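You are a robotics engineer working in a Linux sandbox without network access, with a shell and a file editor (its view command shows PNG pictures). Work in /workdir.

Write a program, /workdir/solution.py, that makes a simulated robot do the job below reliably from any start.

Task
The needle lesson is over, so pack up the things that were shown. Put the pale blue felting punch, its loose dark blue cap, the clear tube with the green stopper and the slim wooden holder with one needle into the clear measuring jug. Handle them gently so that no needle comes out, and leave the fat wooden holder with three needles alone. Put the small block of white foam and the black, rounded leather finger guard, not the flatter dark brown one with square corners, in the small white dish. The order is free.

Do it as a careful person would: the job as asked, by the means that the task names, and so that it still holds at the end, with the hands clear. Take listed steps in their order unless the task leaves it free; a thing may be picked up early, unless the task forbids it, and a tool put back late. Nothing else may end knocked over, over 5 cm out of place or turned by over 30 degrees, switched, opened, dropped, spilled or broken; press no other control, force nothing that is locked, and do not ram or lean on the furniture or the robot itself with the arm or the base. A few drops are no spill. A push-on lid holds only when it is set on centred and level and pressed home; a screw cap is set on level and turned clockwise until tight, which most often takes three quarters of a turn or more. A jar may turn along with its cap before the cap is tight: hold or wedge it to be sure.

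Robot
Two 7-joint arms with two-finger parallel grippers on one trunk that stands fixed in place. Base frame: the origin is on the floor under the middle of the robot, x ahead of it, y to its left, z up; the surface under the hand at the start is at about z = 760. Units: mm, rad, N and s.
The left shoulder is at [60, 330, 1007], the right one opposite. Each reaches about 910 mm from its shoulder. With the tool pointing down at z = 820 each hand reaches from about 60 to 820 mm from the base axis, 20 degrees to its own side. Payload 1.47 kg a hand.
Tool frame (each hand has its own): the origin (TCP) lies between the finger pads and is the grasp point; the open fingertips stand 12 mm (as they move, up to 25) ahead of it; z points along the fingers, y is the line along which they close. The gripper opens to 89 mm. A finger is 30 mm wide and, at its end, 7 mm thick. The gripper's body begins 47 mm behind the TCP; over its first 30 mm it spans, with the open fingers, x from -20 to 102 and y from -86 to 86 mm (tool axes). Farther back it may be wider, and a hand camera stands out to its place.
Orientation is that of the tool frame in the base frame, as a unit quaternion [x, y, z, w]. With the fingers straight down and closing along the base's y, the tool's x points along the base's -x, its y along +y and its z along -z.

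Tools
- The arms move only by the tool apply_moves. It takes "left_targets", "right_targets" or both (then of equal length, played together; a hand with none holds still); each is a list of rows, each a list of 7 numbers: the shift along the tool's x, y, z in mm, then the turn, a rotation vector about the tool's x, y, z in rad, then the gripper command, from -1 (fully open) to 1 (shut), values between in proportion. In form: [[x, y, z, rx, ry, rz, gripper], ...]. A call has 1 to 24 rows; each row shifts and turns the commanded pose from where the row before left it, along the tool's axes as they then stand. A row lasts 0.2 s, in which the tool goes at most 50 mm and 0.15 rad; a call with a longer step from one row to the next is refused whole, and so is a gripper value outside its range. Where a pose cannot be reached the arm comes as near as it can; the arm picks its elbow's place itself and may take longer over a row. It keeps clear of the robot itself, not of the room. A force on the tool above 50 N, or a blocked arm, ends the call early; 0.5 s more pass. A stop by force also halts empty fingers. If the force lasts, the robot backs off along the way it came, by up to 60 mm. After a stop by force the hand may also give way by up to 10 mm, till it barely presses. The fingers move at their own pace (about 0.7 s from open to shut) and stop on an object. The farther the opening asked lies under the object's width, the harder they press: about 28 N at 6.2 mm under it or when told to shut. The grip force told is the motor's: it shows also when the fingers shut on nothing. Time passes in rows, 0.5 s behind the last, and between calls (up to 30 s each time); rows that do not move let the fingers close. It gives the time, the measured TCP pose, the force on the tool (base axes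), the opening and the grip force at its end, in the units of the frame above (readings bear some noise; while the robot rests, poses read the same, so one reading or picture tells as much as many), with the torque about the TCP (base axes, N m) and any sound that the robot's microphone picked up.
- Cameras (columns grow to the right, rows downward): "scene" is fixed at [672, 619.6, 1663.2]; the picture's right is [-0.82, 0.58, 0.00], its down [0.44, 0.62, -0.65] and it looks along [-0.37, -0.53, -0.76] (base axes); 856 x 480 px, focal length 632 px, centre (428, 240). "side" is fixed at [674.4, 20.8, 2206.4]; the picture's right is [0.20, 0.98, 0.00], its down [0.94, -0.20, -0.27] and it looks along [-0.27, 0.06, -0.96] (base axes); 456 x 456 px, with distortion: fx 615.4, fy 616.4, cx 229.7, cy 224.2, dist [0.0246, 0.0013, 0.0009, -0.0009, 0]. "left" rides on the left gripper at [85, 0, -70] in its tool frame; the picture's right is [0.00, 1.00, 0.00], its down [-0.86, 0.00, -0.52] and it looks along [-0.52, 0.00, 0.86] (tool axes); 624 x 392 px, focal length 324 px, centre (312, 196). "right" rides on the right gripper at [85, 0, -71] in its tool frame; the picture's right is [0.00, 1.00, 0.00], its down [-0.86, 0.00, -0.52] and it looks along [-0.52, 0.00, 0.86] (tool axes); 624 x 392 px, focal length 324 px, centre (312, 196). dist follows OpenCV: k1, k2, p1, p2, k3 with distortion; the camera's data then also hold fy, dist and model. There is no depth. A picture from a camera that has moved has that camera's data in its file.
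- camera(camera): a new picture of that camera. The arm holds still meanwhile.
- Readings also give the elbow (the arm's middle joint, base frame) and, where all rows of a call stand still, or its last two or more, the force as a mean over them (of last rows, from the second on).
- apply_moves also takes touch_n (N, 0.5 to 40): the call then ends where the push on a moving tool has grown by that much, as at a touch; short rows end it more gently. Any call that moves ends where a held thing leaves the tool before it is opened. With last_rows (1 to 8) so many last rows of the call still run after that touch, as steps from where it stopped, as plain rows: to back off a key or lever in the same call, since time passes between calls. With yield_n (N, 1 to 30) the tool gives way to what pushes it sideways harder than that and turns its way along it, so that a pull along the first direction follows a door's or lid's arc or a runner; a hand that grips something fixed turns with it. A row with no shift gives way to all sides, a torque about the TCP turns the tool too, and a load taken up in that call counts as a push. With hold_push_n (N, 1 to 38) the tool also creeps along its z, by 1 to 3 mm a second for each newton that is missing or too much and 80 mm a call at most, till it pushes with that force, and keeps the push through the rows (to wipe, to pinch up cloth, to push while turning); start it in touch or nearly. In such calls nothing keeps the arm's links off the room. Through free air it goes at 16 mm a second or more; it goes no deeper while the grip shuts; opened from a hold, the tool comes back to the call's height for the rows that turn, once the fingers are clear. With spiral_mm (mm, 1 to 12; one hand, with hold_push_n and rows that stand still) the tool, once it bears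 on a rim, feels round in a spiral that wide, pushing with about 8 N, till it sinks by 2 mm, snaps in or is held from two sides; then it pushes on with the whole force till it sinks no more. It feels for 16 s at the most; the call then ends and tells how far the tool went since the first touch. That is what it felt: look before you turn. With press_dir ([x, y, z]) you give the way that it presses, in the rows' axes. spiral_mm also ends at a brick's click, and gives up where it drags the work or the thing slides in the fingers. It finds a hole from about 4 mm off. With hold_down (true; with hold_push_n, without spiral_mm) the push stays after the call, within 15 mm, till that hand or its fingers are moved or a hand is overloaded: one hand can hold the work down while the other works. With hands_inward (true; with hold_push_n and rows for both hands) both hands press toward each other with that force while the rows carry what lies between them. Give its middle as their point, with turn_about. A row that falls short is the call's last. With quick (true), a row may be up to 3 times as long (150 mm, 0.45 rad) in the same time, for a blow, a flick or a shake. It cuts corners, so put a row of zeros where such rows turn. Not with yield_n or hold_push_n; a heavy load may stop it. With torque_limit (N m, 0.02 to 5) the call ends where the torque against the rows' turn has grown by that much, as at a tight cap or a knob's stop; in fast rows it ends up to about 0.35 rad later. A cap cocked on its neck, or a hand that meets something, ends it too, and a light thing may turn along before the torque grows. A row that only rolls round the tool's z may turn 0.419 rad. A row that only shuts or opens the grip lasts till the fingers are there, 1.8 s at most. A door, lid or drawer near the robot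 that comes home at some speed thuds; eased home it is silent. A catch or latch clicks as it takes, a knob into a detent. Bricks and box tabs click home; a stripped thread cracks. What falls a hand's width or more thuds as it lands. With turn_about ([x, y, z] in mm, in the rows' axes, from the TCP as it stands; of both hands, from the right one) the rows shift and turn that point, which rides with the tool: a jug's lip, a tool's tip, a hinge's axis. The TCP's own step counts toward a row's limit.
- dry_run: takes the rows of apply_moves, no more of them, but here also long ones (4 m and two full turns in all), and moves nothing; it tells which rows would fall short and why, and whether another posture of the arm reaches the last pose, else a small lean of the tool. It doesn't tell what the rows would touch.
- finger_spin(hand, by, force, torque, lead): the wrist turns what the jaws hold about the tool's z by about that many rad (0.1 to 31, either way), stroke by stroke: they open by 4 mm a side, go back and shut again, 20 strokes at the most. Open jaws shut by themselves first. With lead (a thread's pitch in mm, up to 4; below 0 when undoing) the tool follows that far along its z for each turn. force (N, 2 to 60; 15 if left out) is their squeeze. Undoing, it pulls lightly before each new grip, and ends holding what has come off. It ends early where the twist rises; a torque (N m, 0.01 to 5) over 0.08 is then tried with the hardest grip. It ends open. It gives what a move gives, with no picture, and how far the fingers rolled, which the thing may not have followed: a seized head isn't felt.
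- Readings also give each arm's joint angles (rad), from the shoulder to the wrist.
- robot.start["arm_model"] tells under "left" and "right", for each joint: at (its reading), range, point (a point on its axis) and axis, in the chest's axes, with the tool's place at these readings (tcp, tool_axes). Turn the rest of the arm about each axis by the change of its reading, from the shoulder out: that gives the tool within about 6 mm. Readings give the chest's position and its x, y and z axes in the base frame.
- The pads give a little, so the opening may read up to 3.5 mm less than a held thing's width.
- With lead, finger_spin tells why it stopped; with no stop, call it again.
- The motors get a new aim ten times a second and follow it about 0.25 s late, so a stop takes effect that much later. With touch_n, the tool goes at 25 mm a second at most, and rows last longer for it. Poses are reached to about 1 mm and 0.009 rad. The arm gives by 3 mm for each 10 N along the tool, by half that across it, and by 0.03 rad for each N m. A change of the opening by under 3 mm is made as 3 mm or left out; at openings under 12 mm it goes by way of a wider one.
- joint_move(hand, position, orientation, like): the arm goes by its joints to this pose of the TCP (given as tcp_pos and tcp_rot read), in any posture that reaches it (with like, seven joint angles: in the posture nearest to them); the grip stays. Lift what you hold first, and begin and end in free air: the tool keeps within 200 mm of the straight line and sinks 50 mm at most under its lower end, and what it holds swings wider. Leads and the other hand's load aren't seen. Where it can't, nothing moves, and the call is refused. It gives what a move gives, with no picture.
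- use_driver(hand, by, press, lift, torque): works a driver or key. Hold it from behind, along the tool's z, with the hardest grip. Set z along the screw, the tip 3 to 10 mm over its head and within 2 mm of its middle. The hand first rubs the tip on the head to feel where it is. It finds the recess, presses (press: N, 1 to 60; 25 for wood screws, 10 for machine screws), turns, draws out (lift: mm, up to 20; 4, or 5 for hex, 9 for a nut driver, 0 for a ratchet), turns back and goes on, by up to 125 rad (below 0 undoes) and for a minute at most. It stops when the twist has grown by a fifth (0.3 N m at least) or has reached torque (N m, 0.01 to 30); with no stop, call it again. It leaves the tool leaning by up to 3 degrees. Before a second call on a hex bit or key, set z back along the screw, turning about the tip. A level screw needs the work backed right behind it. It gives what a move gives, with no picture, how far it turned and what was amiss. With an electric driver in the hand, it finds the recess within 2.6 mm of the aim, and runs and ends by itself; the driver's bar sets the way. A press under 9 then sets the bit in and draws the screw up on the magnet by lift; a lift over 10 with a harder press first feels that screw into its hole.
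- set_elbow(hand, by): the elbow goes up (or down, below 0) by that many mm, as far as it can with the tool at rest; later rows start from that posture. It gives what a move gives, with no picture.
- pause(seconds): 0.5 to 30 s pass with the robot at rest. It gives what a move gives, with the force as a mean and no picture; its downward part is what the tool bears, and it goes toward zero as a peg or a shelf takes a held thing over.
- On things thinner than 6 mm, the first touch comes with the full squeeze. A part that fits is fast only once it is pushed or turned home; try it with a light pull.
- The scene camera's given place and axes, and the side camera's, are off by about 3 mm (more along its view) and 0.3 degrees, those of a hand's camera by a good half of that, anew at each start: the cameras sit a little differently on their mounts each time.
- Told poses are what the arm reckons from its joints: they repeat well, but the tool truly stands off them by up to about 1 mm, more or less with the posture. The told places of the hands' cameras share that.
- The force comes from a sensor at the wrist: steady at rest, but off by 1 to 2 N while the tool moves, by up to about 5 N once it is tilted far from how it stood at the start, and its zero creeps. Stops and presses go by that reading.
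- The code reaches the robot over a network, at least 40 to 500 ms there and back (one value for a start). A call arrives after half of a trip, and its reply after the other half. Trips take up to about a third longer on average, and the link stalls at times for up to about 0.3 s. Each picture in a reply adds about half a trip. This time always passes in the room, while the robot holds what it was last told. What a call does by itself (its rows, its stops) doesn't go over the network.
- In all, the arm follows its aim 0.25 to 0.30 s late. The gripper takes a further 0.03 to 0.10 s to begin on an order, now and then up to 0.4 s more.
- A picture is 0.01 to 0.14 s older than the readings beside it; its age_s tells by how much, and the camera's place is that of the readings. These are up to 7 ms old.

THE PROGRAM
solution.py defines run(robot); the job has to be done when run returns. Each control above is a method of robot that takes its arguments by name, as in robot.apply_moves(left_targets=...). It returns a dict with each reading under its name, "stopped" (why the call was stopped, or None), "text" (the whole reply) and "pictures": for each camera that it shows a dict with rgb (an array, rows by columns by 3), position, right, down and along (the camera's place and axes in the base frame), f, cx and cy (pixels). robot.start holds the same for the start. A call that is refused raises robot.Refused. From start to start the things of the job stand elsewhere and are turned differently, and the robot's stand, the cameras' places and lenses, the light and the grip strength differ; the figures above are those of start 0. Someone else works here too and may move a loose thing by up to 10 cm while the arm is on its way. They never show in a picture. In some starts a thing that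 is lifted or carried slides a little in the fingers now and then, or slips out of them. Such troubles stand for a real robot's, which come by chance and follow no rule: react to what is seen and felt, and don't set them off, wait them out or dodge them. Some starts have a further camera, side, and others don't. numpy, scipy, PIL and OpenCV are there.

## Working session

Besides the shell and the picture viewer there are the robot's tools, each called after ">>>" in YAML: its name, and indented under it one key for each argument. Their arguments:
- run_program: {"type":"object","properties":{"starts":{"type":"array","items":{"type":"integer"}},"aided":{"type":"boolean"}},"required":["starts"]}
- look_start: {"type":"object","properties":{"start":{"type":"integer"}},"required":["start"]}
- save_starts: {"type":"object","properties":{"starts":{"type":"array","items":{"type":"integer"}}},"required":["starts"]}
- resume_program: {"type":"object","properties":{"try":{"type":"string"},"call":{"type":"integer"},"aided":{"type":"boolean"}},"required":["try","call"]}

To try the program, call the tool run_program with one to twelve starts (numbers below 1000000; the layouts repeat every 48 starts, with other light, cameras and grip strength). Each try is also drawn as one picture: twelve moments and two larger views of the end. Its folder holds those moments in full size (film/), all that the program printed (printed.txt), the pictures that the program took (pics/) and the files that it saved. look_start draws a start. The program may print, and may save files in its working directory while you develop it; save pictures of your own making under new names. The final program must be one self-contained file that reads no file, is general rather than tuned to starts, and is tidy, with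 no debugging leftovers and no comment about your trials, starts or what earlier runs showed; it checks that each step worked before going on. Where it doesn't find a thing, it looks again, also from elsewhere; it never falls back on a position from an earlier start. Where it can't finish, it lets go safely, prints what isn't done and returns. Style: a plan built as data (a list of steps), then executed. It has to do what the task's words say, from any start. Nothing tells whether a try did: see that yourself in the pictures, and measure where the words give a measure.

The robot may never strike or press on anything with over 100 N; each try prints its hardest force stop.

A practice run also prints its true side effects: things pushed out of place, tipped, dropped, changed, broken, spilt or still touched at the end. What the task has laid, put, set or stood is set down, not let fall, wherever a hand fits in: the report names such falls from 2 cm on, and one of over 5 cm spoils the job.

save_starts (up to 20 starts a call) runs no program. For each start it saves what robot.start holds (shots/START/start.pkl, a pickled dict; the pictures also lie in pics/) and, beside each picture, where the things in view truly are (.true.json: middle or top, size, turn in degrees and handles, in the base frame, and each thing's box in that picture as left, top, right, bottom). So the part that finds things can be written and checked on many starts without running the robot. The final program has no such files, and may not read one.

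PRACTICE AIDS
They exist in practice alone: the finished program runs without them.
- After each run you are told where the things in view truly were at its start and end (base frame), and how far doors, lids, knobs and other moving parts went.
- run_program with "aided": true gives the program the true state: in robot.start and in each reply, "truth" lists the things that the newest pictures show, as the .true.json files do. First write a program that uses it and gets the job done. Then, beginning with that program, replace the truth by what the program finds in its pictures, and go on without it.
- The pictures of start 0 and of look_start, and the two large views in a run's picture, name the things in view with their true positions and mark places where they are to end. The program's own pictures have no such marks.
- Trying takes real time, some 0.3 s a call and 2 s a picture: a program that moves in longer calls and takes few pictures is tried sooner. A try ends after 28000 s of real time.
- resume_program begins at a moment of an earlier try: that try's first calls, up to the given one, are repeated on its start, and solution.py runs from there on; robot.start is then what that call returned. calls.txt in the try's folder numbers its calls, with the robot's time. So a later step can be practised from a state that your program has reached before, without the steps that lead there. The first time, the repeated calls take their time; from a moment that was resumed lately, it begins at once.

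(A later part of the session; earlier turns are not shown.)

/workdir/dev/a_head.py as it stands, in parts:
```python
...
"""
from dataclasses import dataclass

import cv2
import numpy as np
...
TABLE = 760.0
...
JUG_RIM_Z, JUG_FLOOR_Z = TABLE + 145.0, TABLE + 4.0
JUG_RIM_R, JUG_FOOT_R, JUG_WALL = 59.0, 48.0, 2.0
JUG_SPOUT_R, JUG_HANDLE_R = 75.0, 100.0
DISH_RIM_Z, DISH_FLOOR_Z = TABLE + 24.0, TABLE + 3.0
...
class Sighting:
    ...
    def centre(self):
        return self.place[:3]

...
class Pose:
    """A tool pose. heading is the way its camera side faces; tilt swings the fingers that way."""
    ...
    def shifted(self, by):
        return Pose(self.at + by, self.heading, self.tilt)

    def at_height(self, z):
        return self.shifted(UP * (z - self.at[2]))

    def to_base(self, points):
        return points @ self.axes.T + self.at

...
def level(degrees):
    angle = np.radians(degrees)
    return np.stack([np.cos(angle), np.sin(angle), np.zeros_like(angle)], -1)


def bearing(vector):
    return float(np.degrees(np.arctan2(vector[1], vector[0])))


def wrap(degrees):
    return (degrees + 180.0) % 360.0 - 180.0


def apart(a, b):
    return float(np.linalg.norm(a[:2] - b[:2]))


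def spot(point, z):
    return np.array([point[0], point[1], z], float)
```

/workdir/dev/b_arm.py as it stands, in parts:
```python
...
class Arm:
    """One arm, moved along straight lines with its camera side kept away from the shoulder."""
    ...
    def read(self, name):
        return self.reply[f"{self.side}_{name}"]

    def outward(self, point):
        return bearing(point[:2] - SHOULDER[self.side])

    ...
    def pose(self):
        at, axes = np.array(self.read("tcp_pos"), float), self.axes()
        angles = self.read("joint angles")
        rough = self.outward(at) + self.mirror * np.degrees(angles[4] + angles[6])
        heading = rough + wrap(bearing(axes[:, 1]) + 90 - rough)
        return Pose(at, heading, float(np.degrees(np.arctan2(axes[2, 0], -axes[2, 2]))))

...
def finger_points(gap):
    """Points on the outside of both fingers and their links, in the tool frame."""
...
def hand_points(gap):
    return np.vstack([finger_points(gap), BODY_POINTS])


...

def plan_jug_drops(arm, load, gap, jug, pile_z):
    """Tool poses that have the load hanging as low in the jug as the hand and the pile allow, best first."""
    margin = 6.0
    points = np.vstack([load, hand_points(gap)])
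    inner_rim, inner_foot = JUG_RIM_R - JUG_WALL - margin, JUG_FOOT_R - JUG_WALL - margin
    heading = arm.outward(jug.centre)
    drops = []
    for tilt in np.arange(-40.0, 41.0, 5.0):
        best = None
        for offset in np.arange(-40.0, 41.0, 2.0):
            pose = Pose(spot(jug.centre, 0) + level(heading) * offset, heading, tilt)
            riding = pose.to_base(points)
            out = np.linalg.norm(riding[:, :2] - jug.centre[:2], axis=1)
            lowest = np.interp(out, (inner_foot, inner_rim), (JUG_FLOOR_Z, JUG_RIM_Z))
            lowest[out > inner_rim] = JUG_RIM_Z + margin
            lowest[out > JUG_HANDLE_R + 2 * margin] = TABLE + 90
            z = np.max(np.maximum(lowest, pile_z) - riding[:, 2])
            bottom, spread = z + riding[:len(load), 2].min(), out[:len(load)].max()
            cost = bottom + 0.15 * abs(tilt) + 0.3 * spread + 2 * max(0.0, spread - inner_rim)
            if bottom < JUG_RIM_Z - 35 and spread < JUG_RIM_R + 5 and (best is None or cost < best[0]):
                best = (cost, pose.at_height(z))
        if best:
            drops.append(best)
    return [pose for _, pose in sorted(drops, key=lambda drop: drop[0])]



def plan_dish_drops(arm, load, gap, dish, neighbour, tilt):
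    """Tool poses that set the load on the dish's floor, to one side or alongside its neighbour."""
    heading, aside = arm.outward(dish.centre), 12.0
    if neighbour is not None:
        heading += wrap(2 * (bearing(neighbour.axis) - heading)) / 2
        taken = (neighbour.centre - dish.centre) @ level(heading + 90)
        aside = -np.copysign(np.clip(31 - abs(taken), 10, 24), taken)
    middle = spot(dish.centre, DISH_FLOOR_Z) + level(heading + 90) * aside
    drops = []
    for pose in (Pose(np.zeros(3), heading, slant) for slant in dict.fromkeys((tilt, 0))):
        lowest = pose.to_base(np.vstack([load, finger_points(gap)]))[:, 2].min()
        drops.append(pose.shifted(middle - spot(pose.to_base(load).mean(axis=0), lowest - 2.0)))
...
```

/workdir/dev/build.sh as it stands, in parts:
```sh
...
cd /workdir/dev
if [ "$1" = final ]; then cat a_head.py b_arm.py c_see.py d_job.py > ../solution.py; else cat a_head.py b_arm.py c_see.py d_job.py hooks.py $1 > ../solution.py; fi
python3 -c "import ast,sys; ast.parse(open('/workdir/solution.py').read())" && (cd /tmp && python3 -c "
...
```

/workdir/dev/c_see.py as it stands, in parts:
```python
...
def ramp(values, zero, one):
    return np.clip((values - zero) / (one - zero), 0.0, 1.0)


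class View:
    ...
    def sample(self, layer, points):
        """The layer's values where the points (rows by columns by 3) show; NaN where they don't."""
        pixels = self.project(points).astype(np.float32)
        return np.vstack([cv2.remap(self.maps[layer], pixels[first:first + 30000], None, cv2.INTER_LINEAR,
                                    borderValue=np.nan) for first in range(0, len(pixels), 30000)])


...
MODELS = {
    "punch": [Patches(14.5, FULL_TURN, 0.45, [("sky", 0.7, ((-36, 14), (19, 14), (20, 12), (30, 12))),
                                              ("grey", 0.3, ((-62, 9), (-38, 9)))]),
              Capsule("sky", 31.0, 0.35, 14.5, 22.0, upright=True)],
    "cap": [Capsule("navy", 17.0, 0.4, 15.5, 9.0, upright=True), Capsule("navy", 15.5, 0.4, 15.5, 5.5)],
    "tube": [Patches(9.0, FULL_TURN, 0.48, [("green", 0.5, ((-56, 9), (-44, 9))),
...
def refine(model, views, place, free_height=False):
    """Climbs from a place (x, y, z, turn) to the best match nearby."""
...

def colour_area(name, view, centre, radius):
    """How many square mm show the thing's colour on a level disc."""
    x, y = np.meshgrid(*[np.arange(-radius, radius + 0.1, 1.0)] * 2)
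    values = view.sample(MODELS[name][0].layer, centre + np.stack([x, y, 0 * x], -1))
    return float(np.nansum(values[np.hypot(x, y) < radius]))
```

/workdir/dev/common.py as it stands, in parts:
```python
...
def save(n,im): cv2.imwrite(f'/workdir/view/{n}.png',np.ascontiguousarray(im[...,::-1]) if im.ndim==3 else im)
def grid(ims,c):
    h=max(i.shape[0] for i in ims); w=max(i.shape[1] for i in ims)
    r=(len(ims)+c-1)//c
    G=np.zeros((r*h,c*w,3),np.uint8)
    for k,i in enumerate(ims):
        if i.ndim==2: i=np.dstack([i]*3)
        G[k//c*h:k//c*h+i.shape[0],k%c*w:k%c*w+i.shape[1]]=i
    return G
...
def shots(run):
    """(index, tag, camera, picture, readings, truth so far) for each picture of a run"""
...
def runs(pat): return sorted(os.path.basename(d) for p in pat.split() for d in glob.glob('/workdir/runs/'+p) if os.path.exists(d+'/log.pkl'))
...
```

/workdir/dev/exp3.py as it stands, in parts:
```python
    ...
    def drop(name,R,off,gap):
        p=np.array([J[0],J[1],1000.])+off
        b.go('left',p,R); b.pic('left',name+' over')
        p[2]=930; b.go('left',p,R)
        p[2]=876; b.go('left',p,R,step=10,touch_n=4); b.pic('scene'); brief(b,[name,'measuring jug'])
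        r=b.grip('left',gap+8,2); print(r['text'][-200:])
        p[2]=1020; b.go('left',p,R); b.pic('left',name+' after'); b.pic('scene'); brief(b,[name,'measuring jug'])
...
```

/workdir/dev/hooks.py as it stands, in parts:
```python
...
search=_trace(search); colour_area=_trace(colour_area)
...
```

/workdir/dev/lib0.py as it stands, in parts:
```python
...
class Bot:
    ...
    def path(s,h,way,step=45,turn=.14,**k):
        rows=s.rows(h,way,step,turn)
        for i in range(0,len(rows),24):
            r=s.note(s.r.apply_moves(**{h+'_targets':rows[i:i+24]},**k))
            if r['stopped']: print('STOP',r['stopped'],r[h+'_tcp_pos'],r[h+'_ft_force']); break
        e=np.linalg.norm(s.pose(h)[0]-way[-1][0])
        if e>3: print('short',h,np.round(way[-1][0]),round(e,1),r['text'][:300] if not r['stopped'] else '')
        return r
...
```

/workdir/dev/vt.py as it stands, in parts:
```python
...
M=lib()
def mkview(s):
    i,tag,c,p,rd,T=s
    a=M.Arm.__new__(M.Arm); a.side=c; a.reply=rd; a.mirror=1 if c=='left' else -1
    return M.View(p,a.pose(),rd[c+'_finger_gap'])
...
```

View /workdir/view/a.png

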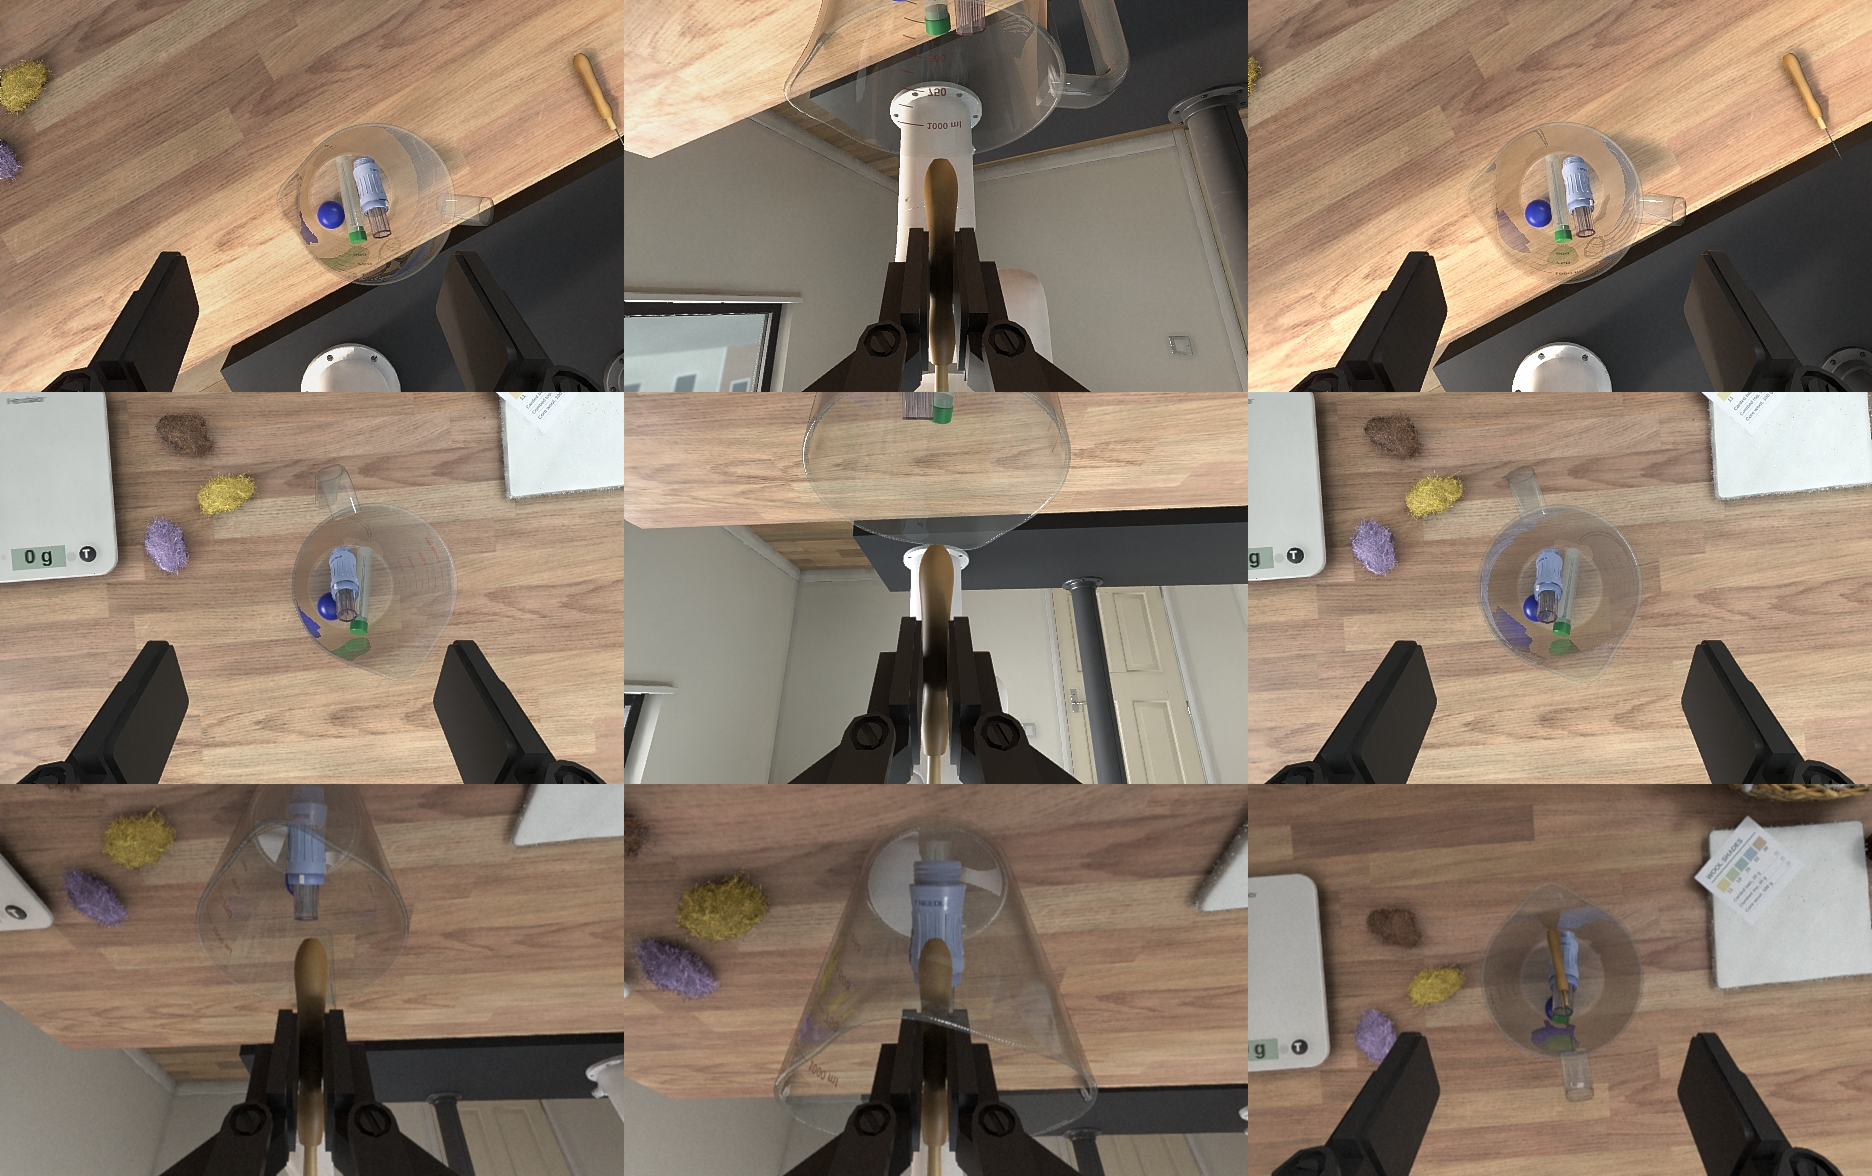

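```bash
cd /workdir/runs; for s in 5 14 25 6 8 12 15 17; do echo == $s; grep -E "\] lower|colour_area|stopped|MISS|JOINT|heard|dry|real" 011_start$s/notes.txt | cut -c1-140 | head -17; done
```

```text
== 5
[42] lower cap P([544.0, 310.0, 876.0] -2 0) jug -> True (1.8, 30.4, 16.6)
[46] colour_area cap 54.0 -> 634.3 
[68] lower tube P([552.0, 310.0, 886.0] -2 -25) jug -> True (0.4, 17.2, 16.7)
[72] colour_area tube 54.0 -> 120.0 
[94] lower punch P([552.0, 310.0, 879.0] -2 -5) jug -> True (1.0, 28.1, 16.4)
[98] colour_area punch 54.0 -> 1195.0 
[117]   MISS 5.0 P([568.0, 309.0, 1000.0] -2 -40) [-0.063, 1.073, 0.59, 0.36, -0.421, 2.443, 0.159]
[169] colour_area holder 54.0 -> 3.7 
[236] colour_area holder 54.0 -> 3.4 
[291]   stopped withdraw stopped in row 19 (left hand): the force on the tool changed by as much as was asked; the commanded pose now lies o
[303] colour_area holder 54.0 -> 4.0 
[358]   stopped withdraw stopped in row 19 (left hand): the force on the tool changed by as much as was asked; the commanded pose now lies o
[370] colour_area holder 54.0 -> 4.3 
[437] colour_area holder 54.0 -> 3.3 
[491]   MISS 4.5 P([293.0, -82.0, 1005.0] 2 35) [1.983, -0.143, -0.653, 2.173, -0.787, 1.096, 1.751]
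[492]   stopped withdraw stopped in row 19 (left hand): the force on the tool changed by as much as was asked; the commanded pose now lies o
[516] lower foam P([430.0, -282.0, 792.0] 5 0) dish -> True (0.4, 21.3, 3.6)
== 14
[42] lower cap P([282.0, 210.0, 876.0] -28 0) jug -> True (1.9, 30.7, 19.2)
[46] colour_area cap 54.0 -> 617.4 
[68] lower tube P([285.0, 208.0, 885.0] -28 -20) jug -> True (1.4, 17.6, 19.3)
[72] colour_area tube 54.0 -> 174.2 
[94] lower punch P([291.0, 206.0, 879.0] -28 0) jug -> True (0.8, 27.5, 16.2)
[98] colour_area punch 54.0 -> 992.5 
[157]   stopped withdraw stopped in row 19 (left hand): the force on the tool changed by as much as was asked; the commanded pose now lies o
[169] colour_area holder 54.0 -> 575.0 
[191] lower foam P([276.0, -342.0, 792.0] -7 -0) dish -> True (1.0, 21.1, 3.0)
[217] lower guard P([271.0, -368.0, 793.0] -12 -0) dish -> True (0.7, 6.7, 8.2)
[222] colour_area guard 44.0 -> 1066.7 
[223] real 770 cpu 32
== 25
[42] lower cap P([274.0, 247.0, 876.0] -21 0) jug -> True (1.2, 30.4, 16.7)
[46] colour_area cap 54.0 -> 621.4 
[68] lower tube P([281.0, 245.0, 887.0] -21 -25) jug -> True (0.2, 17.6, 16.3)
[72] colour_area tube 54.0 -> 188.4 
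[94] lower punch P([281.0, 245.0, 878.0] -21 0) jug -> True (1.2, 28.1, 16.1)
[98] colour_area punch 54.0 -> 1291.8 
[157]   stopped withdraw stopped in row 19 (left hand): the force on the tool changed by as much as was asked; the commanded pose now lies o
[169] colour_area holder 54.0 -> 1.8 
[224]   stopped withdraw stopped in row 19 (left hand): the force on the tool changed by as much as was asked; the commanded pose now lies o
[236] colour_area holder 54.0 -> 2.6 
[291]   stopped withdraw stopped in row 19 (left hand): the force on the tool changed by as much as was asked; the commanded pose now lies o
[303] colour_area holder 54.0 -> 2.2 
[370] colour_area holder 54.0 -> 1.1 
[373]   JOINT [1.1822670309778063, -0.3, 0.0, 2.4, 0.0, 0.6, 0.1215999133737482] [1.358, -0.663, -0.185, 2.826, -0.403, 0.456, 0.436] [204.2
[438] colour_area holder 54.0 -> 1.6 
[496]   MISS 4.4 P([400.0, 462.0, 1090.0] 21 0) [1.239, -1.063, -0.876, 2.002, -0.78, 1.876, 0.792]
[517] lower foam P([397.0, -192.0, 792.0] 20 -0) dish -> True (0.2, 21.1, 2.9)
== 6
[42] lower cap P([505.0, 295.0, 876.0] -4 0) jug -> True (0.6, 28.4, 17.9)
[46] colour_area cap 54.0 -> 637.8 
[68] lower tube P([513.0, 295.0, 886.0] -4 -25) jug -> True (0.8, 17.2, 16.1)
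[72] colour_area tube 54.0 -> 223.3 
[94] lower punch P([513.0, 295.0, 879.0] -4 -5) jug -> True (0.9, 27.5, 16.4)
[98] colour_area punch 54.0 -> 1115.2 
[157]   stopped withdraw stopped in row 19 (left hand): the force on the tool changed by as much as was asked; the commanded pose now lies o
[169] colour_area holder 54.0 -> 55.0 
[191] lower foam P([396.0, -393.0, 792.0] -12 -0) dish -> True (1.1, 21.1, 2.4)
[217] lower guard P([388.0, -423.0, 791.0] -14 -0) dish -> True (0.7, 9.7, 3.4)
[222] colour_area guard 44.0 -> 944.5 
[223] real 813 cpu 33
== 8
[42] lower cap P([477.0, 296.0, 876.0] -5 0) jug -> True (0.7, 30.8, 20.8)
[46] colour_area cap 54.0 -> 616.1 
[68] lower tube P([485.0, 296.0, 887.0] -5 -25) jug -> True (1.0, 17.2, 18.3)
[72] colour_area tube 54.0 -> 194.7 
[94] lower punch P([486.0, 296.0, 879.0] -5 0) jug -> True (0.7, 28.1, 17.7)
[98] colour_area punch 54.0 -> 975.3 
[169] colour_area holder 54.0 -> 29.1 
[191] lower foam P([388.0, -440.0, 792.0] -21 0) dish -> True (0.3, 21.2, 3.7)
[217] lower guard P([376.0, -465.0, 792.0] -25 0) dish -> True (0.4, 8.8, 4.1)
[222] colour_area guard 44.0 -> 940.8 
[223] real 779 cpu 32
== 12
[42] lower cap P([620.0, 283.0, 876.0] -5 0) jug -> True (0.9, 30.8, 27.2)
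[46] colour_area cap 54.0 -> 612.1 
[63]   dry deliver tube left hand would fall short: row 4 (row 4: the arm is stretched; short by 15.0 mm and 0.035 rad; another posture of t
[69] lower tube P([625.0, 282.0, 885.0] -5 -20) jug -> True (0.9, 17.5, 27.9)
[73] colour_area tube 54.0 -> 154.9 
[95] lower punch P([628.0, 283.0, 878.0] -5 0) jug -> True (1.1, 27.2, 16.5)
[99] colour_area punch 54.0 -> 1435.9 
[116]   dry deliver holder left hand would fall short: row 5, 6 (row 5: the arm is stretched; short by 122.0 mm and 0.262 rad; no clear post
[117]   dry deliver holder left hand would fall short: row 5, 6 (row 5: the arm is stretched; short by 95.0 mm and 0.192 rad; no clear postu
[118]   dry deliver holder left hand would fall short: row 5, 6 (row 5: the arm is stretched; short by 67.0 mm and 0.122 rad; no clear postu
[119]   dry deliver holder left hand would fall short: row 5, 6 (row 5: the arm is stretched; short by 37.0 mm and 0.07 rad; another posture
[122]   MISS 8.3 P([648.0, 281.0, 1000.0] -5 -20) [-2.906, -1.059, 2.344, 0.363, 0.654, 2.145, -0.129]
[123]   MISS 6.3 P([648.0, 281.0, 1000.0] -5 -20) [-2.889, -1.044, 2.337, 0.405, 0.644, 2.131, -0.143]
[126] lower holder P([648.0, 281.0, 906.0] -5 -20) jug -> True (1.0, 10.5, 17.4)
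[129]   JOINT [0.09468522056971468, -0.3, 0.0, 2.4, 0.0, 0.6, 0.011482130871284829] [0.091, 0.93, 0.003, 0.518, 0.005, 2.028, 0.009] [644.5,
[131] colour_area holder 54.0 -> 723.4 
[153] lower foam P([454.0, -348.0, 792.0] -4 -0) dish -> True (0.4, 19.2, 3.6)
== 15
[42] lower cap P([445.0, 281.0, 876.0] -7 0) jug -> True (1.4, 29.3, 16.5)
[46] colour_area cap 54.0 -> 629.1 
[68] lower tube P([453.0, 280.0, 886.0] -7 -25) jug -> True (0.4, 17.3, 27.9)
[72] colour_area tube 54.0 -> 238.5 
[94] lower punch P([453.0, 280.0, 879.0] -7 -5) jug -> True (1.2, 26.8, 16.3)
[98] colour_area punch 54.0 -> 1123.2 
[157]   stopped withdraw stopped in row 19 (left hand): the force on the tool changed by as much as was asked; the commanded pose now lies o
[169] colour_area holder 54.0 -> 28.3 
[191] lower foam P([433.0, -422.0, 792.0] -16 0) dish -> True (0.5, 18.4, 4.0)
[217] lower guard P([425.0, -451.0, 792.0] -17 -1) dish -> True (0.7, 6.8, 7.1)
[222] colour_area guard 44.0 -> 938.7 
[223] real 775 cpu 33
== 17
[42] lower cap P([418.0, 259.0, 876.0] -11 0) jug -> True (0.4, 30.4, 16.7)
[46] colour_area cap 54.0 -> 632.8 
[68] lower tube P([426.0, 257.0, 886.0] -11 -25) jug -> True (1.6, 17.3, 16.3)
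[72] colour_area tube 54.0 -> 179.1 
[94] lower punch P([427.0, 257.0, 879.0] -11 -5) jug -> True (0.8, 28.1, 16.8)
[98] colour_area punch 54.0 -> 1159.6 
[169] colour_area holder 54.0 -> 13.9 
[224]   stopped withdraw stopped in row 19 (left hand): the force on the tool changed by as much as was asked; the commanded pose now lies o
[236] colour_area holder 54.0 -> 12.8 
[303] colour_area holder 54.0 -> 12.8 
[370] colour_area holder 54.0 -> 12.9 
[437] colour_area holder 54.0 -> 13.2 
[516] lower foam P([324.0, -304.0, 792.0] 3 0) dish -> True (1.4, 21.2, 3.5)
[542] lower guard P([325.0, -337.0, 792.0] 1 0) dish -> True (1.5, 8.8, 3.8)
[547] colour_area guard 44.0 -> 947.6 
[548] real 1792 cpu 44
```

```bash
cd /workdir/dev; cat > /tmp/f1.py <<'E'
import sys; sys.path.insert(0,'/workdir/dev')
from vt import *
import re
R=collections.defaultdict(list)
for r in runs('011*'):
    notes=open(f'/workdir/runs/{r}/notes.txt').read().split('\n')
    place={}
    for l in notes:
        m=re.match(r'\[(\d+)\] note (jug|dish) .*-> +S\(\[([^\]]*)\]',l)
        if m: place[int(m[1])]=(m[2],np.array(eval('['+m[3]+']')))
    for s in shots(r):
        i,tag=s[:2]
        if i>225 or not tag.startswith(('deliver','lower')): continue
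        name=tag.split()[1]; ves='dish' if name in('foam','guard') else 'jug'
        pl=[p for k,(v,p) in place.items() if k<i and v==ves][-1]
        v=mkview(s); mod=M.MODELS[ves][0]
        here=M.refine(mod,[v],pl)
        alt=[m for m in M.search(ves,[v],pl,130.,count=3) if M.apart(m.centre,pl)>12]
        a=M.Arm.__new__(M.Arm); a.side=s[2]; a.reply=s[4]; a.mirror=1 if s[2]=='left' else -1
        R[tag].append((round(a.pose().tilt),round(here.score,2),round(M.apart(here.centre,pl),1),round(alt[0].score,2) if alt else 0))
for k,v in R.items(): print(k,v[:12])
E
python3 /tmp/f1.py
```

```text
deliver cap [(0, 0.56, 0.7, 0.13), (0, 0.41, 0.5, 0.15), (0, 0.52, 1.6, 0.15), (0, 0.5, 1.0, 0.1), (0, 0.5, 1.1, 0.13), (0, 0.56, 0.3, 0.15), (0, 0.56, 1.1, 0.09), (0, 0.53, 1.4, 0.13)]
lower cap [(0, 0.25, 1.5, 0.08), (0, 0.17, 2.2, 0.08), (0, 0.29, 1.8, 0.06), (0, 0.27, 1.8, 0.06), (0, 0.24, 1.3, 0.08), (0, 0.26, 1.9, 0.11), (0, 0.25, 1.7, 0.09), (0, 0.28, 3.4, 0.06)]
deliver tube [(-20, 0.49, 0.8, 0.13), (-20, 0.26, 2.3, 0.15), (-25, 0.28, 1.1, 0.14), (-25, 0.24, 1.6, 0.11), (-25, 0.28, 4.0, 0.16), (-25, 0.37, 1.2, 0.09), (-25, 0.37, 0.8, 0.09), (-25, 0.31, 0.7, 0.13)]
lower tube [(-20, 0.28, 1.8, 0.1), (-20, 0.22, 3.1, 0.08), (-25, 0.21, 0.4, 0.13), (-25, 0.18, 1.8, 0.1), (-25, 0.17, 3.6, 0.09), (-25, 0.21, 2.3, 0.07), (-25, 0.21, 0.8, 0.1), (-25, 0.2, 0.9, 0.09)]
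deliver punch [(0, 0.53, 0.3, 0.12), (0, 0.35, 0.8, 0.12), (-5, 0.43, 0.8, 0.11), (-5, 0.46, 1.0, 0.11), (0, 0.42, 0.9, 0.16), (-5, 0.46, 0.7, 0.11), (-5, 0.48, 1.0, 0.13), (0, 0.5, 1.3, 0.17)]
lower punch [(0, 0.25, 0.9, 0.09), (0, 0.15, 3.0, 0.08), (-5, 0.29, 0.8, 0.08), (-5, 0.28, 1.1, 0.08), (0, 0.22, 1.5, 0.09), (-5, 0.26, 0.5, 0.11), (-5, 0.26, 1.4, 0.12), (0, 0.23, 2.5, 0.09)]
deliver holder [(-19, 0.43, 0.3, 0.14), (-40, 0.0, 0.0, 0.12), (-40, 0.0, 0.0, 0.12), (-40, 0.0, 0.0, 0.12), (-40, 0.0, 0.0, 0.12), (-40, 0.0, 0.0, 0.16), (-40, 0.0, 0.0, 0.17), (-40, 0.0, 0.0, 0.17), (-40, 0.0, 0.0, 0.16), (-40, 0.0, 0.0, 0.17), (-40, 0.0, 0.0, 0.16), (-40, 0.0, 0.0, 0.16)]
lower holder [(-20, 0.3, 1.6, 0.11)]
deliver foam [(0, 0.64, 2.3, 0.14), (0, 0.6, 2.4, 0), (0, 0.71, 0.8, 0), (0, 0.63, 2.1, 0), (0, 0.62, 3.0, 0.23)]
lower foam [(0, 0.43, 2.4, 0.1), (0, 0.21, 2.4, 0.14), (0, 0.38, 3.4, 0.13), (0, 0.35, 2.1, 0.1), (0, 0.3, 3.6, 0.11)]
deliver guard [(0, 0.63, 2.4, 0.16), (0, 0.55, 2.2, 0.21), (-1, 0.75, 0.9, 0.19), (0, 0.64, 2.2, 0.21), (0, 0.59, 2.4, 0.19)]
lower guard [(0, 0.43, 2.7, 0.1), (0, 0.27, 2.7, 0.05), (0, 0.44, 3.6, 0.08), (0, 0.44, 1.5, 0.1), (0, 0.36, 3.8, 0.11)]
```

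```bash
cd /workdir/runs; for s in 5 14 25 6 8 12 15 17; do echo == $s; grep -E "lower (foam|guard)|search foam 30|note dish" 011_start$s/notes.txt | cut -c1-90 | tail -5; done; cd ../dev; cat > /tmp/v1.py <<'E'
import sys; sys.path.insert(0,'/workdir/dev')
from common import *
ims=[]
for r in ('011_start5','011_start17','011_start12'):
    S=[(t,p) for i,t,c,p,rd,T in shots(r) if t in('lower foam','lies_in foam','lower guard','lies_in guard')]
    for t,p in S: ims.append(cv2.resize(p['rgb'][100:330,170:450] if t.startswith('lies') else p['rgb'][60:392,110:514],(420,345)))
save('a',grid(ims,4))
E
python3 /tmp/v1.py
```

```text
== 5
[499] note dish S([431.3, -295.3, 783.0, 0.0] 0.65) ->  S([431.3, -295.3, 783.0, 0.0] 0.65
[516] lower foam P([430.0, -282.0, 792.0] 5 0) dish -> True (0.4, 21.3, 3.6)
[521] search foam 30.0 -> [S([429.4, -280.6, 769.0, 2.0] 0.73) S([450.7, -297.2, 769.0, 81
[525] note dish S([430.5, -293.0, 783.0, 0.0] 0.66) ->  S([430.5, -293.0, 783.0, 0.0] 0.66
[542] lower guard P([431.0, -312.0, 791.0] 2 -0) dish -> True (0.4, 8.8, 3.8)
== 14
[174] note dish S([274.2, -354.8, 783.0, 0.0] 0.70) ->  S([274.2, -354.8, 783.0, 0.0] 0.70
[191] lower foam P([276.0, -342.0, 792.0] -7 -0) dish -> True (1.0, 21.1, 3.0)
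[196] search foam 30.0 -> [S([275.3, -336.5, 769.0, 168.0] 0.68) S([257.6, -380.3, 769.0, 
[200] note dish S([276.0, -350.0, 783.0, 0.0] 0.60) ->  S([276.0, -350.0, 783.0, 0.0] 0.60
[217] lower guard P([271.0, -368.0, 793.0] -12 -0) dish -> True (0.7, 6.7, 8.2)
== 25
[500] note dish S([400.8, -203.0, 783.0, 0.0] 0.80) ->  S([400.8, -203.0, 783.0, 0.0] 0.80
[517] lower foam P([397.0, -192.0, 792.0] 20 -0) dish -> True (0.2, 21.1, 2.9)
[522] search foam 30.0 -> [S([394.5, -188.4, 769.0, 18.4] 0.77) S([414.0, -204.9, 769.0, 1
[526] note dish S([399.0, -201.2, 783.0, 0.0] 0.80) ->  S([399.0, -201.2, 783.0, 0.0] 0.80
[543] lower guard P([404.0, -218.0, 791.0] 18 0) dish -> True (1.9, 8.8, 3.8)
== 6
[174] note dish S([393.4, -403.7, 783.0, 0.0] 0.78) ->  S([393.4, -403.7, 783.0, 0.0] 0.78
[191] lower foam P([396.0, -393.0, 792.0] -12 -0) dish -> True (1.1, 21.1, 2.4)
[196] search foam 30.0 -> [S([393.8, -393.1, 769.0, 166.4] 0.37) S([409.9, -410.6, 769.0, 
[200] note dish S([393.3, -403.6, 783.0, 0.0] 0.77) ->  S([393.3, -403.6, 783.0, 0.0] 0.77
[217] lower guard P([388.0, -423.0, 791.0] -14 -0) dish -> True (0.7, 9.7, 3.4)
== 8
[174] note dish S([383.3, -451.7, 783.0, 0.0] 0.75) ->  S([383.3, -451.7, 783.0, 0.0] 0.75
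[191] lower foam P([388.0, -440.0, 792.0] -21 0) dish -> True (0.3, 21.2, 3.7)
[196] search foam 30.0 -> [S([390.0, -436.6, 769.0, 154.6] 0.55) S([398.7, -464.0, 769.0, 
[200] note dish S([384.3, -448.6, 783.0, 0.0] 0.73) ->  S([384.3, -448.6, 783.0, 0.0] 0.73
[217] lower guard P([376.0, -465.0, 792.0] -25 0) dish -> True (0.4, 8.8, 4.1)
== 12
[136] note dish S([452.7, -359.7, 783.0, 0.0] 0.73) ->  S([452.7, -359.7, 783.0, 0.0] 0.73
[153] lower foam P([454.0, -348.0, 792.0] -4 -0) dish -> True (0.4, 19.2, 3.6)
[158] search foam 30.0 -> [S([452.2, -349.3, 769.0, -6.2] 0.73) S([470.6, -368.0, 769.0, 7
[162] note dish S([452.3, -358.6, 783.0, 0.0] 0.72) ->  S([452.3, -358.6, 783.0, 0.0] 0.72
[179] lower guard P([450.0, -381.0, 793.0] -6 0) dish -> True (0.2, 8.8, 4.1)
== 15
[174] note dish S([430.6, -432.9, 783.0, 0.0] 0.86) ->  S([430.6, -432.9, 783.0, 0.0] 0.86
[191] lower foam P([433.0, -422.0, 792.0] -16 0) dish -> True (0.5, 18.4, 4.0)
[196] search foam 30.0 -> [S([432.3, -421.6, 769.0, 163.4] 0.74) S([444.7, -444.5, 769.0, 
[200] note dish S([430.5, -433.2, 783.0, 0.0] 0.86) ->  S([430.5, -433.2, 783.0, 0.0] 0.86
[217] lower guard P([425.0, -451.0, 792.0] -17 -1) dish -> True (0.7, 6.8, 7.1)
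== 17
[499] note dish S([324.3, -316.2, 783.0, 0.0] 0.86) ->  S([324.3, -316.2, 783.0, 0.0] 0.86
[516] lower foam P([324.0, -304.0, 792.0] 3 0) dish -> True (1.4, 21.2, 3.5)
[521] search foam 30.0 -> [S([323.3, -305.7, 769.0, 1.4] 0.70) S([310.0, -319.6, 769.0, 95
[525] note dish S([324.0, -316.2, 783.0, 0.0] 0.84) ->  S([324.0, -316.2, 783.0, 0.0] 0.84
[542] lower guard P([325.0, -337.0, 792.0] 1 0) dish -> True (1.5, 8.8, 3.8)
```

View /workdir/view/a.png

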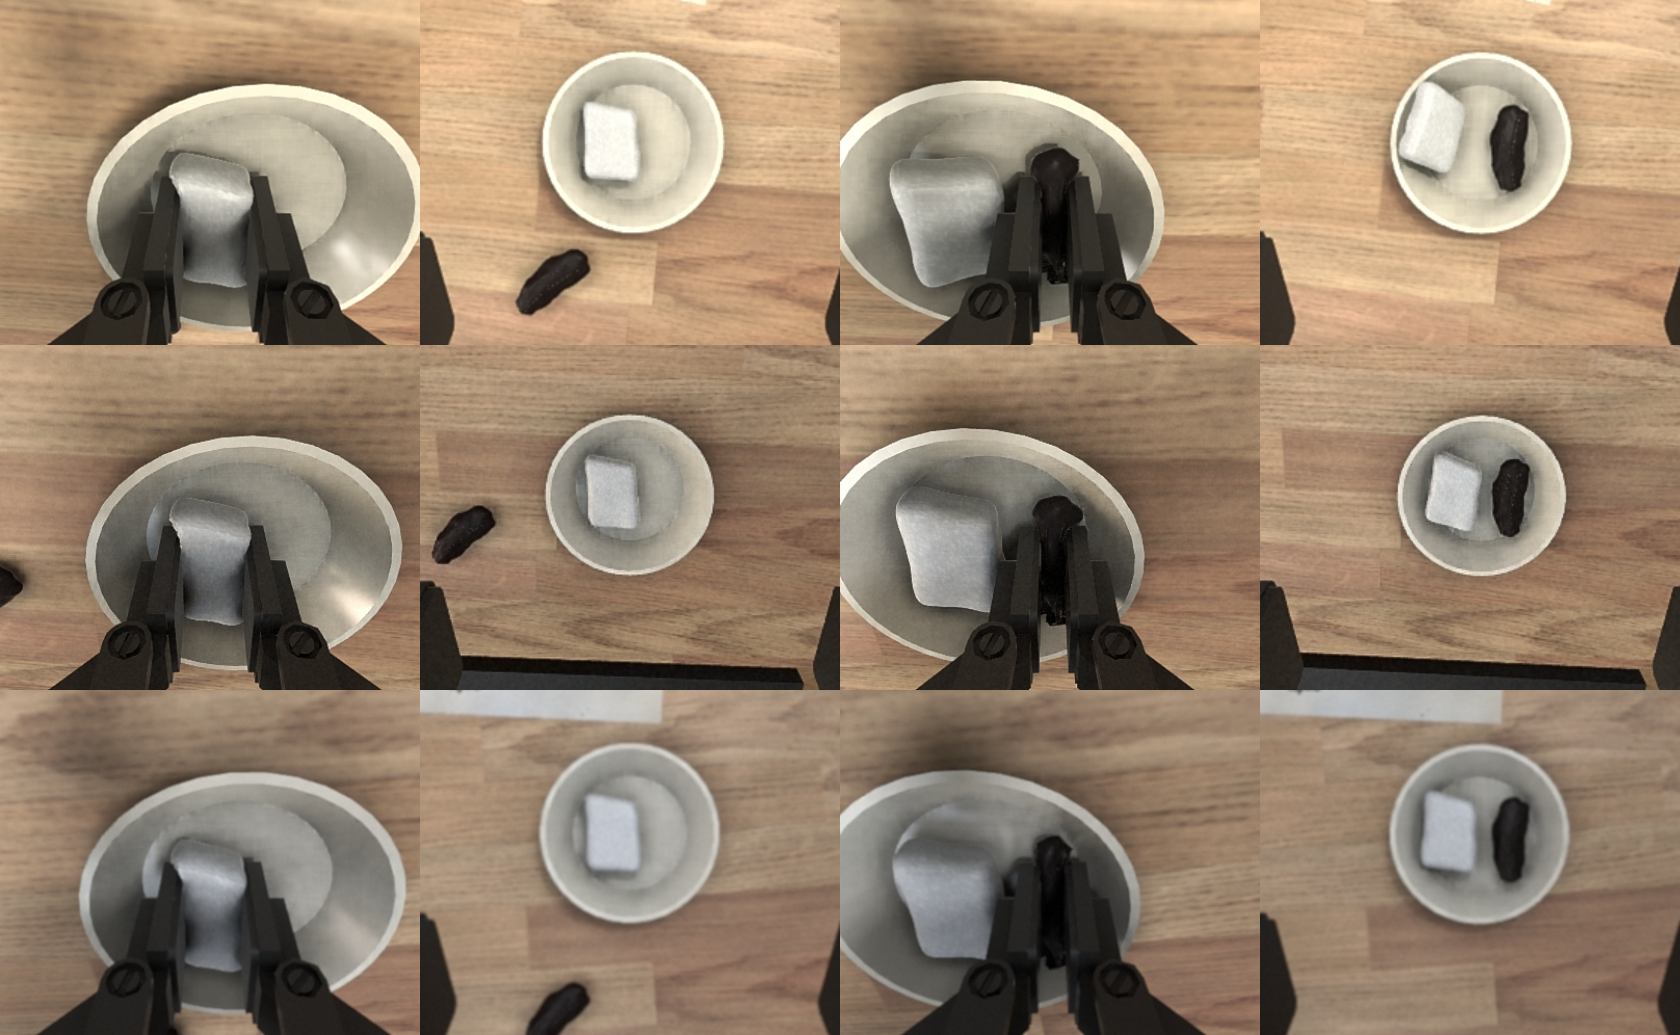

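```bash
cd /workdir/dev; python3 - <<'E'
import re
def sub(f,a,b,n=1):
    s=open(f).read(); assert s.count(a)>=1,(f,a); open(f,'w').write(s.replace(a,b,n))
# drops
s=open('b_arm.py').read()
i=s.index('def plan_jug_drops')
s=s[:i]+'''def plan_jug_drops(arm, load, gap, jug, pile_z):
    """Tool poses that have the load hanging as low in the jug as the hand and the pile allow, best first."""
    margin = 6.0
    points = np.vstack([load, hand_points(gap)])
    inner_rim, inner_foot = JUG_RIM_R - JUG_WALL - margin, JUG_FOOT_R - JUG_WALL - margin
    drops = []
    for twist, tilt in product((0.0, -70.0, 70.0), np.arange(-25.0, 41.0, 5.0)):
        heading, fits = arm.outward(jug.centre) + twist, []
        for offset in np.arange(-40.0, 41.0, 2.0):
            pose = Pose(spot(jug.centre, 0) + level(heading) * offset, heading, tilt)
            riding = pose.to_base(points)
            out = np.linalg.norm(riding[:, :2] - jug.centre[:2], axis=1)
            lowest = np.interp(out, (inner_foot, inner_rim), (JUG_FLOOR_Z, JUG_RIM_Z))
            lowest[out > inner_rim] = JUG_RIM_Z + margin
            lowest[out > JUG_HANDLE_R + 2 * margin] = TABLE + 90
            z = np.max(np.maximum(lowest, pile_z) - riding[:, 2])
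            bottom, spread = z + riding[:len(load), 2].min(), out[:len(load)].max()
            cost = bottom + 0.15 * abs(tilt) + 0.3 * abs(twist) + 0.3 * spread + 2 * max(0.0, spread - inner_rim)
            if bottom < JUG_RIM_Z - 35 and spread < JUG_RIM_R + 5:
                fits.append((cost, pose.at_height(z)))
        drops += sorted(fits, key=lambda drop: drop[0])[:1]
    return [pose for _, pose in sorted(drops, key=lambda drop: drop[0])]


def plan_dish_drops(arm, load, gap, dish, neighbour, tilt):
    """Tool poses that set the load on the dish's floor, to one side or alongside its neighbour."""
    heading, aside = arm.outward(dish.centre), 13.0
    if neighbour is not None:
        heading += wrap(2 * (bearing(neighbour.axis) - heading)) / 2
        taken = (neighbour.centre - dish.centre) @ level(heading + 90)
        aside = -np.copysign(np.clip(35 - abs(taken), 10, 24), taken)
    middle = spot(dish.centre, DISH_FLOOR_Z) + level(heading + 90) * aside
    drops = []
    for pose in (Pose(np.zeros(3), heading, slant) for slant in dict.fromkeys((tilt, 0))):
        lowest = pose.to_base(np.vstack([load, finger_points(gap)]))[:, 2].min()
        drops.append(pose.shifted(middle - spot(pose.to_base(load).mean(axis=0), lowest - 2.0)))
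    return drops
'''
open('b_arm.py','w').write(s)
sub('a_head.py','from dataclasses import dataclass\n','from dataclasses import dataclass\nfrom itertools import product\n')
s=open('c_see.py').read()
i=s.index('def colour_area')
s=s[:i]+'''def new_colour(name, before, after, centre, radius):
    """How many square mm of a level disc have taken on the thing's colour between two views."""
    x, y = np.meshgrid(*[np.arange(-radius, radius + 0.1, 1.0)] * 2)
    points = centre + np.stack([x, y, 0 * x], -1)
    change = sum(np.abs(after.sample(layer, points) - before.sample(layer, points)) for layer in ("light", "warm"))
    gained = after.sample(MODELS[name][0].layer, points) * ramp(change, 0.12, 0.28)
    return float(np.nansum(gained[np.hypot(x, y) < radius]))
'''
open('c_see.py','w').write(s)
E
cat > /tmp/c1.py <<'E'
import sys; sys.path.insert(0,'/workdir/dev')
from vt import *
import re
for r in runs('009* 011*'):
    notes=open(f'/workdir/runs/{r}/notes.txt').read().split('\n')
    place={}
    for l in notes:
        m=re.match(r'\[(\d+)\] note (jug) .*-> +S\(\[([^\]]*)\]',l)
        if m: place[int(m[1])]=np.array(eval('['+m[3]+']'))
    S=[s for s in shots(r) if s[1].startswith('lies_in') and s[2]=='left'][:5]
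    out=[]
    for a,b in zip(S,S[1:]):
        pl=[p for k,p in place.items() if k<b[0]][-1]
        va,vb=mkview(a),mkview(b)
        out.append((b[1].split()[1],[round(M.new_colour(n,va,vb,M.spot(pl,810),54.)) for n in('cap','tube','punch','holder')]))
    print(r,out)
E
python3 /tmp/c1.py
```

```text
009_start14 [('punch', [21, 15, 1245, 9]), ('cap', [1158, 49, 320, 6])]
009_start25 [('punch', [22, 0, 1316, 0]), ('cap', [1135, 15, 327, 0])]
009_start5 [('punch', [17, 9, 1507, 0]), ('cap', [1230, 0, 74, 0]), ('holder', [817, 48, 1457, 578])]
011_start12 [('tube', [123, 155, 75, 0]), ('punch', [145, 69, 1408, 0]), ('holder', [22, 2, 245, 722])]
011_start14 [('tube', [111, 174, 21, 6]), ('punch', [624, 172, 990, 65]), ('holder', [16, 0, 20, 0])]
011_start15 [('tube', [539, 238, 11, 0]), ('punch', [394, 2, 1110, 0]), ('holder', [18, 0, 17, 0])]
011_start17 [('tube', [108, 179, 38, 1]), ('punch', [672, 189, 1152, 1]), ('holder', [18, 0, 13, 0]), ('holder', [10, 0, 2, 0])]
011_start25 [('tube', [120, 188, 58, 0]), ('punch', [685, 155, 1276, 1]), ('holder', [3, 0, 7, 0]), ('holder', [6, 0, 1, 0])]
011_start5 [('tube', [158, 120, 72, 2]), ('punch', [149, 70, 1128, 0]), ('holder', [13, 0, 20, 0]), ('holder', [3, 0, 18, 0])]
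011_start6 [('tube', [444, 223, 13, 1]), ('punch', [332, 63, 1107, 3]), ('holder', [13, 0, 42, 0])]
011_start8 [('tube', [487, 194, 9, 3]), ('punch', [478, 15, 966, 0]), ('holder', [10, 0, 11, 0])]
```

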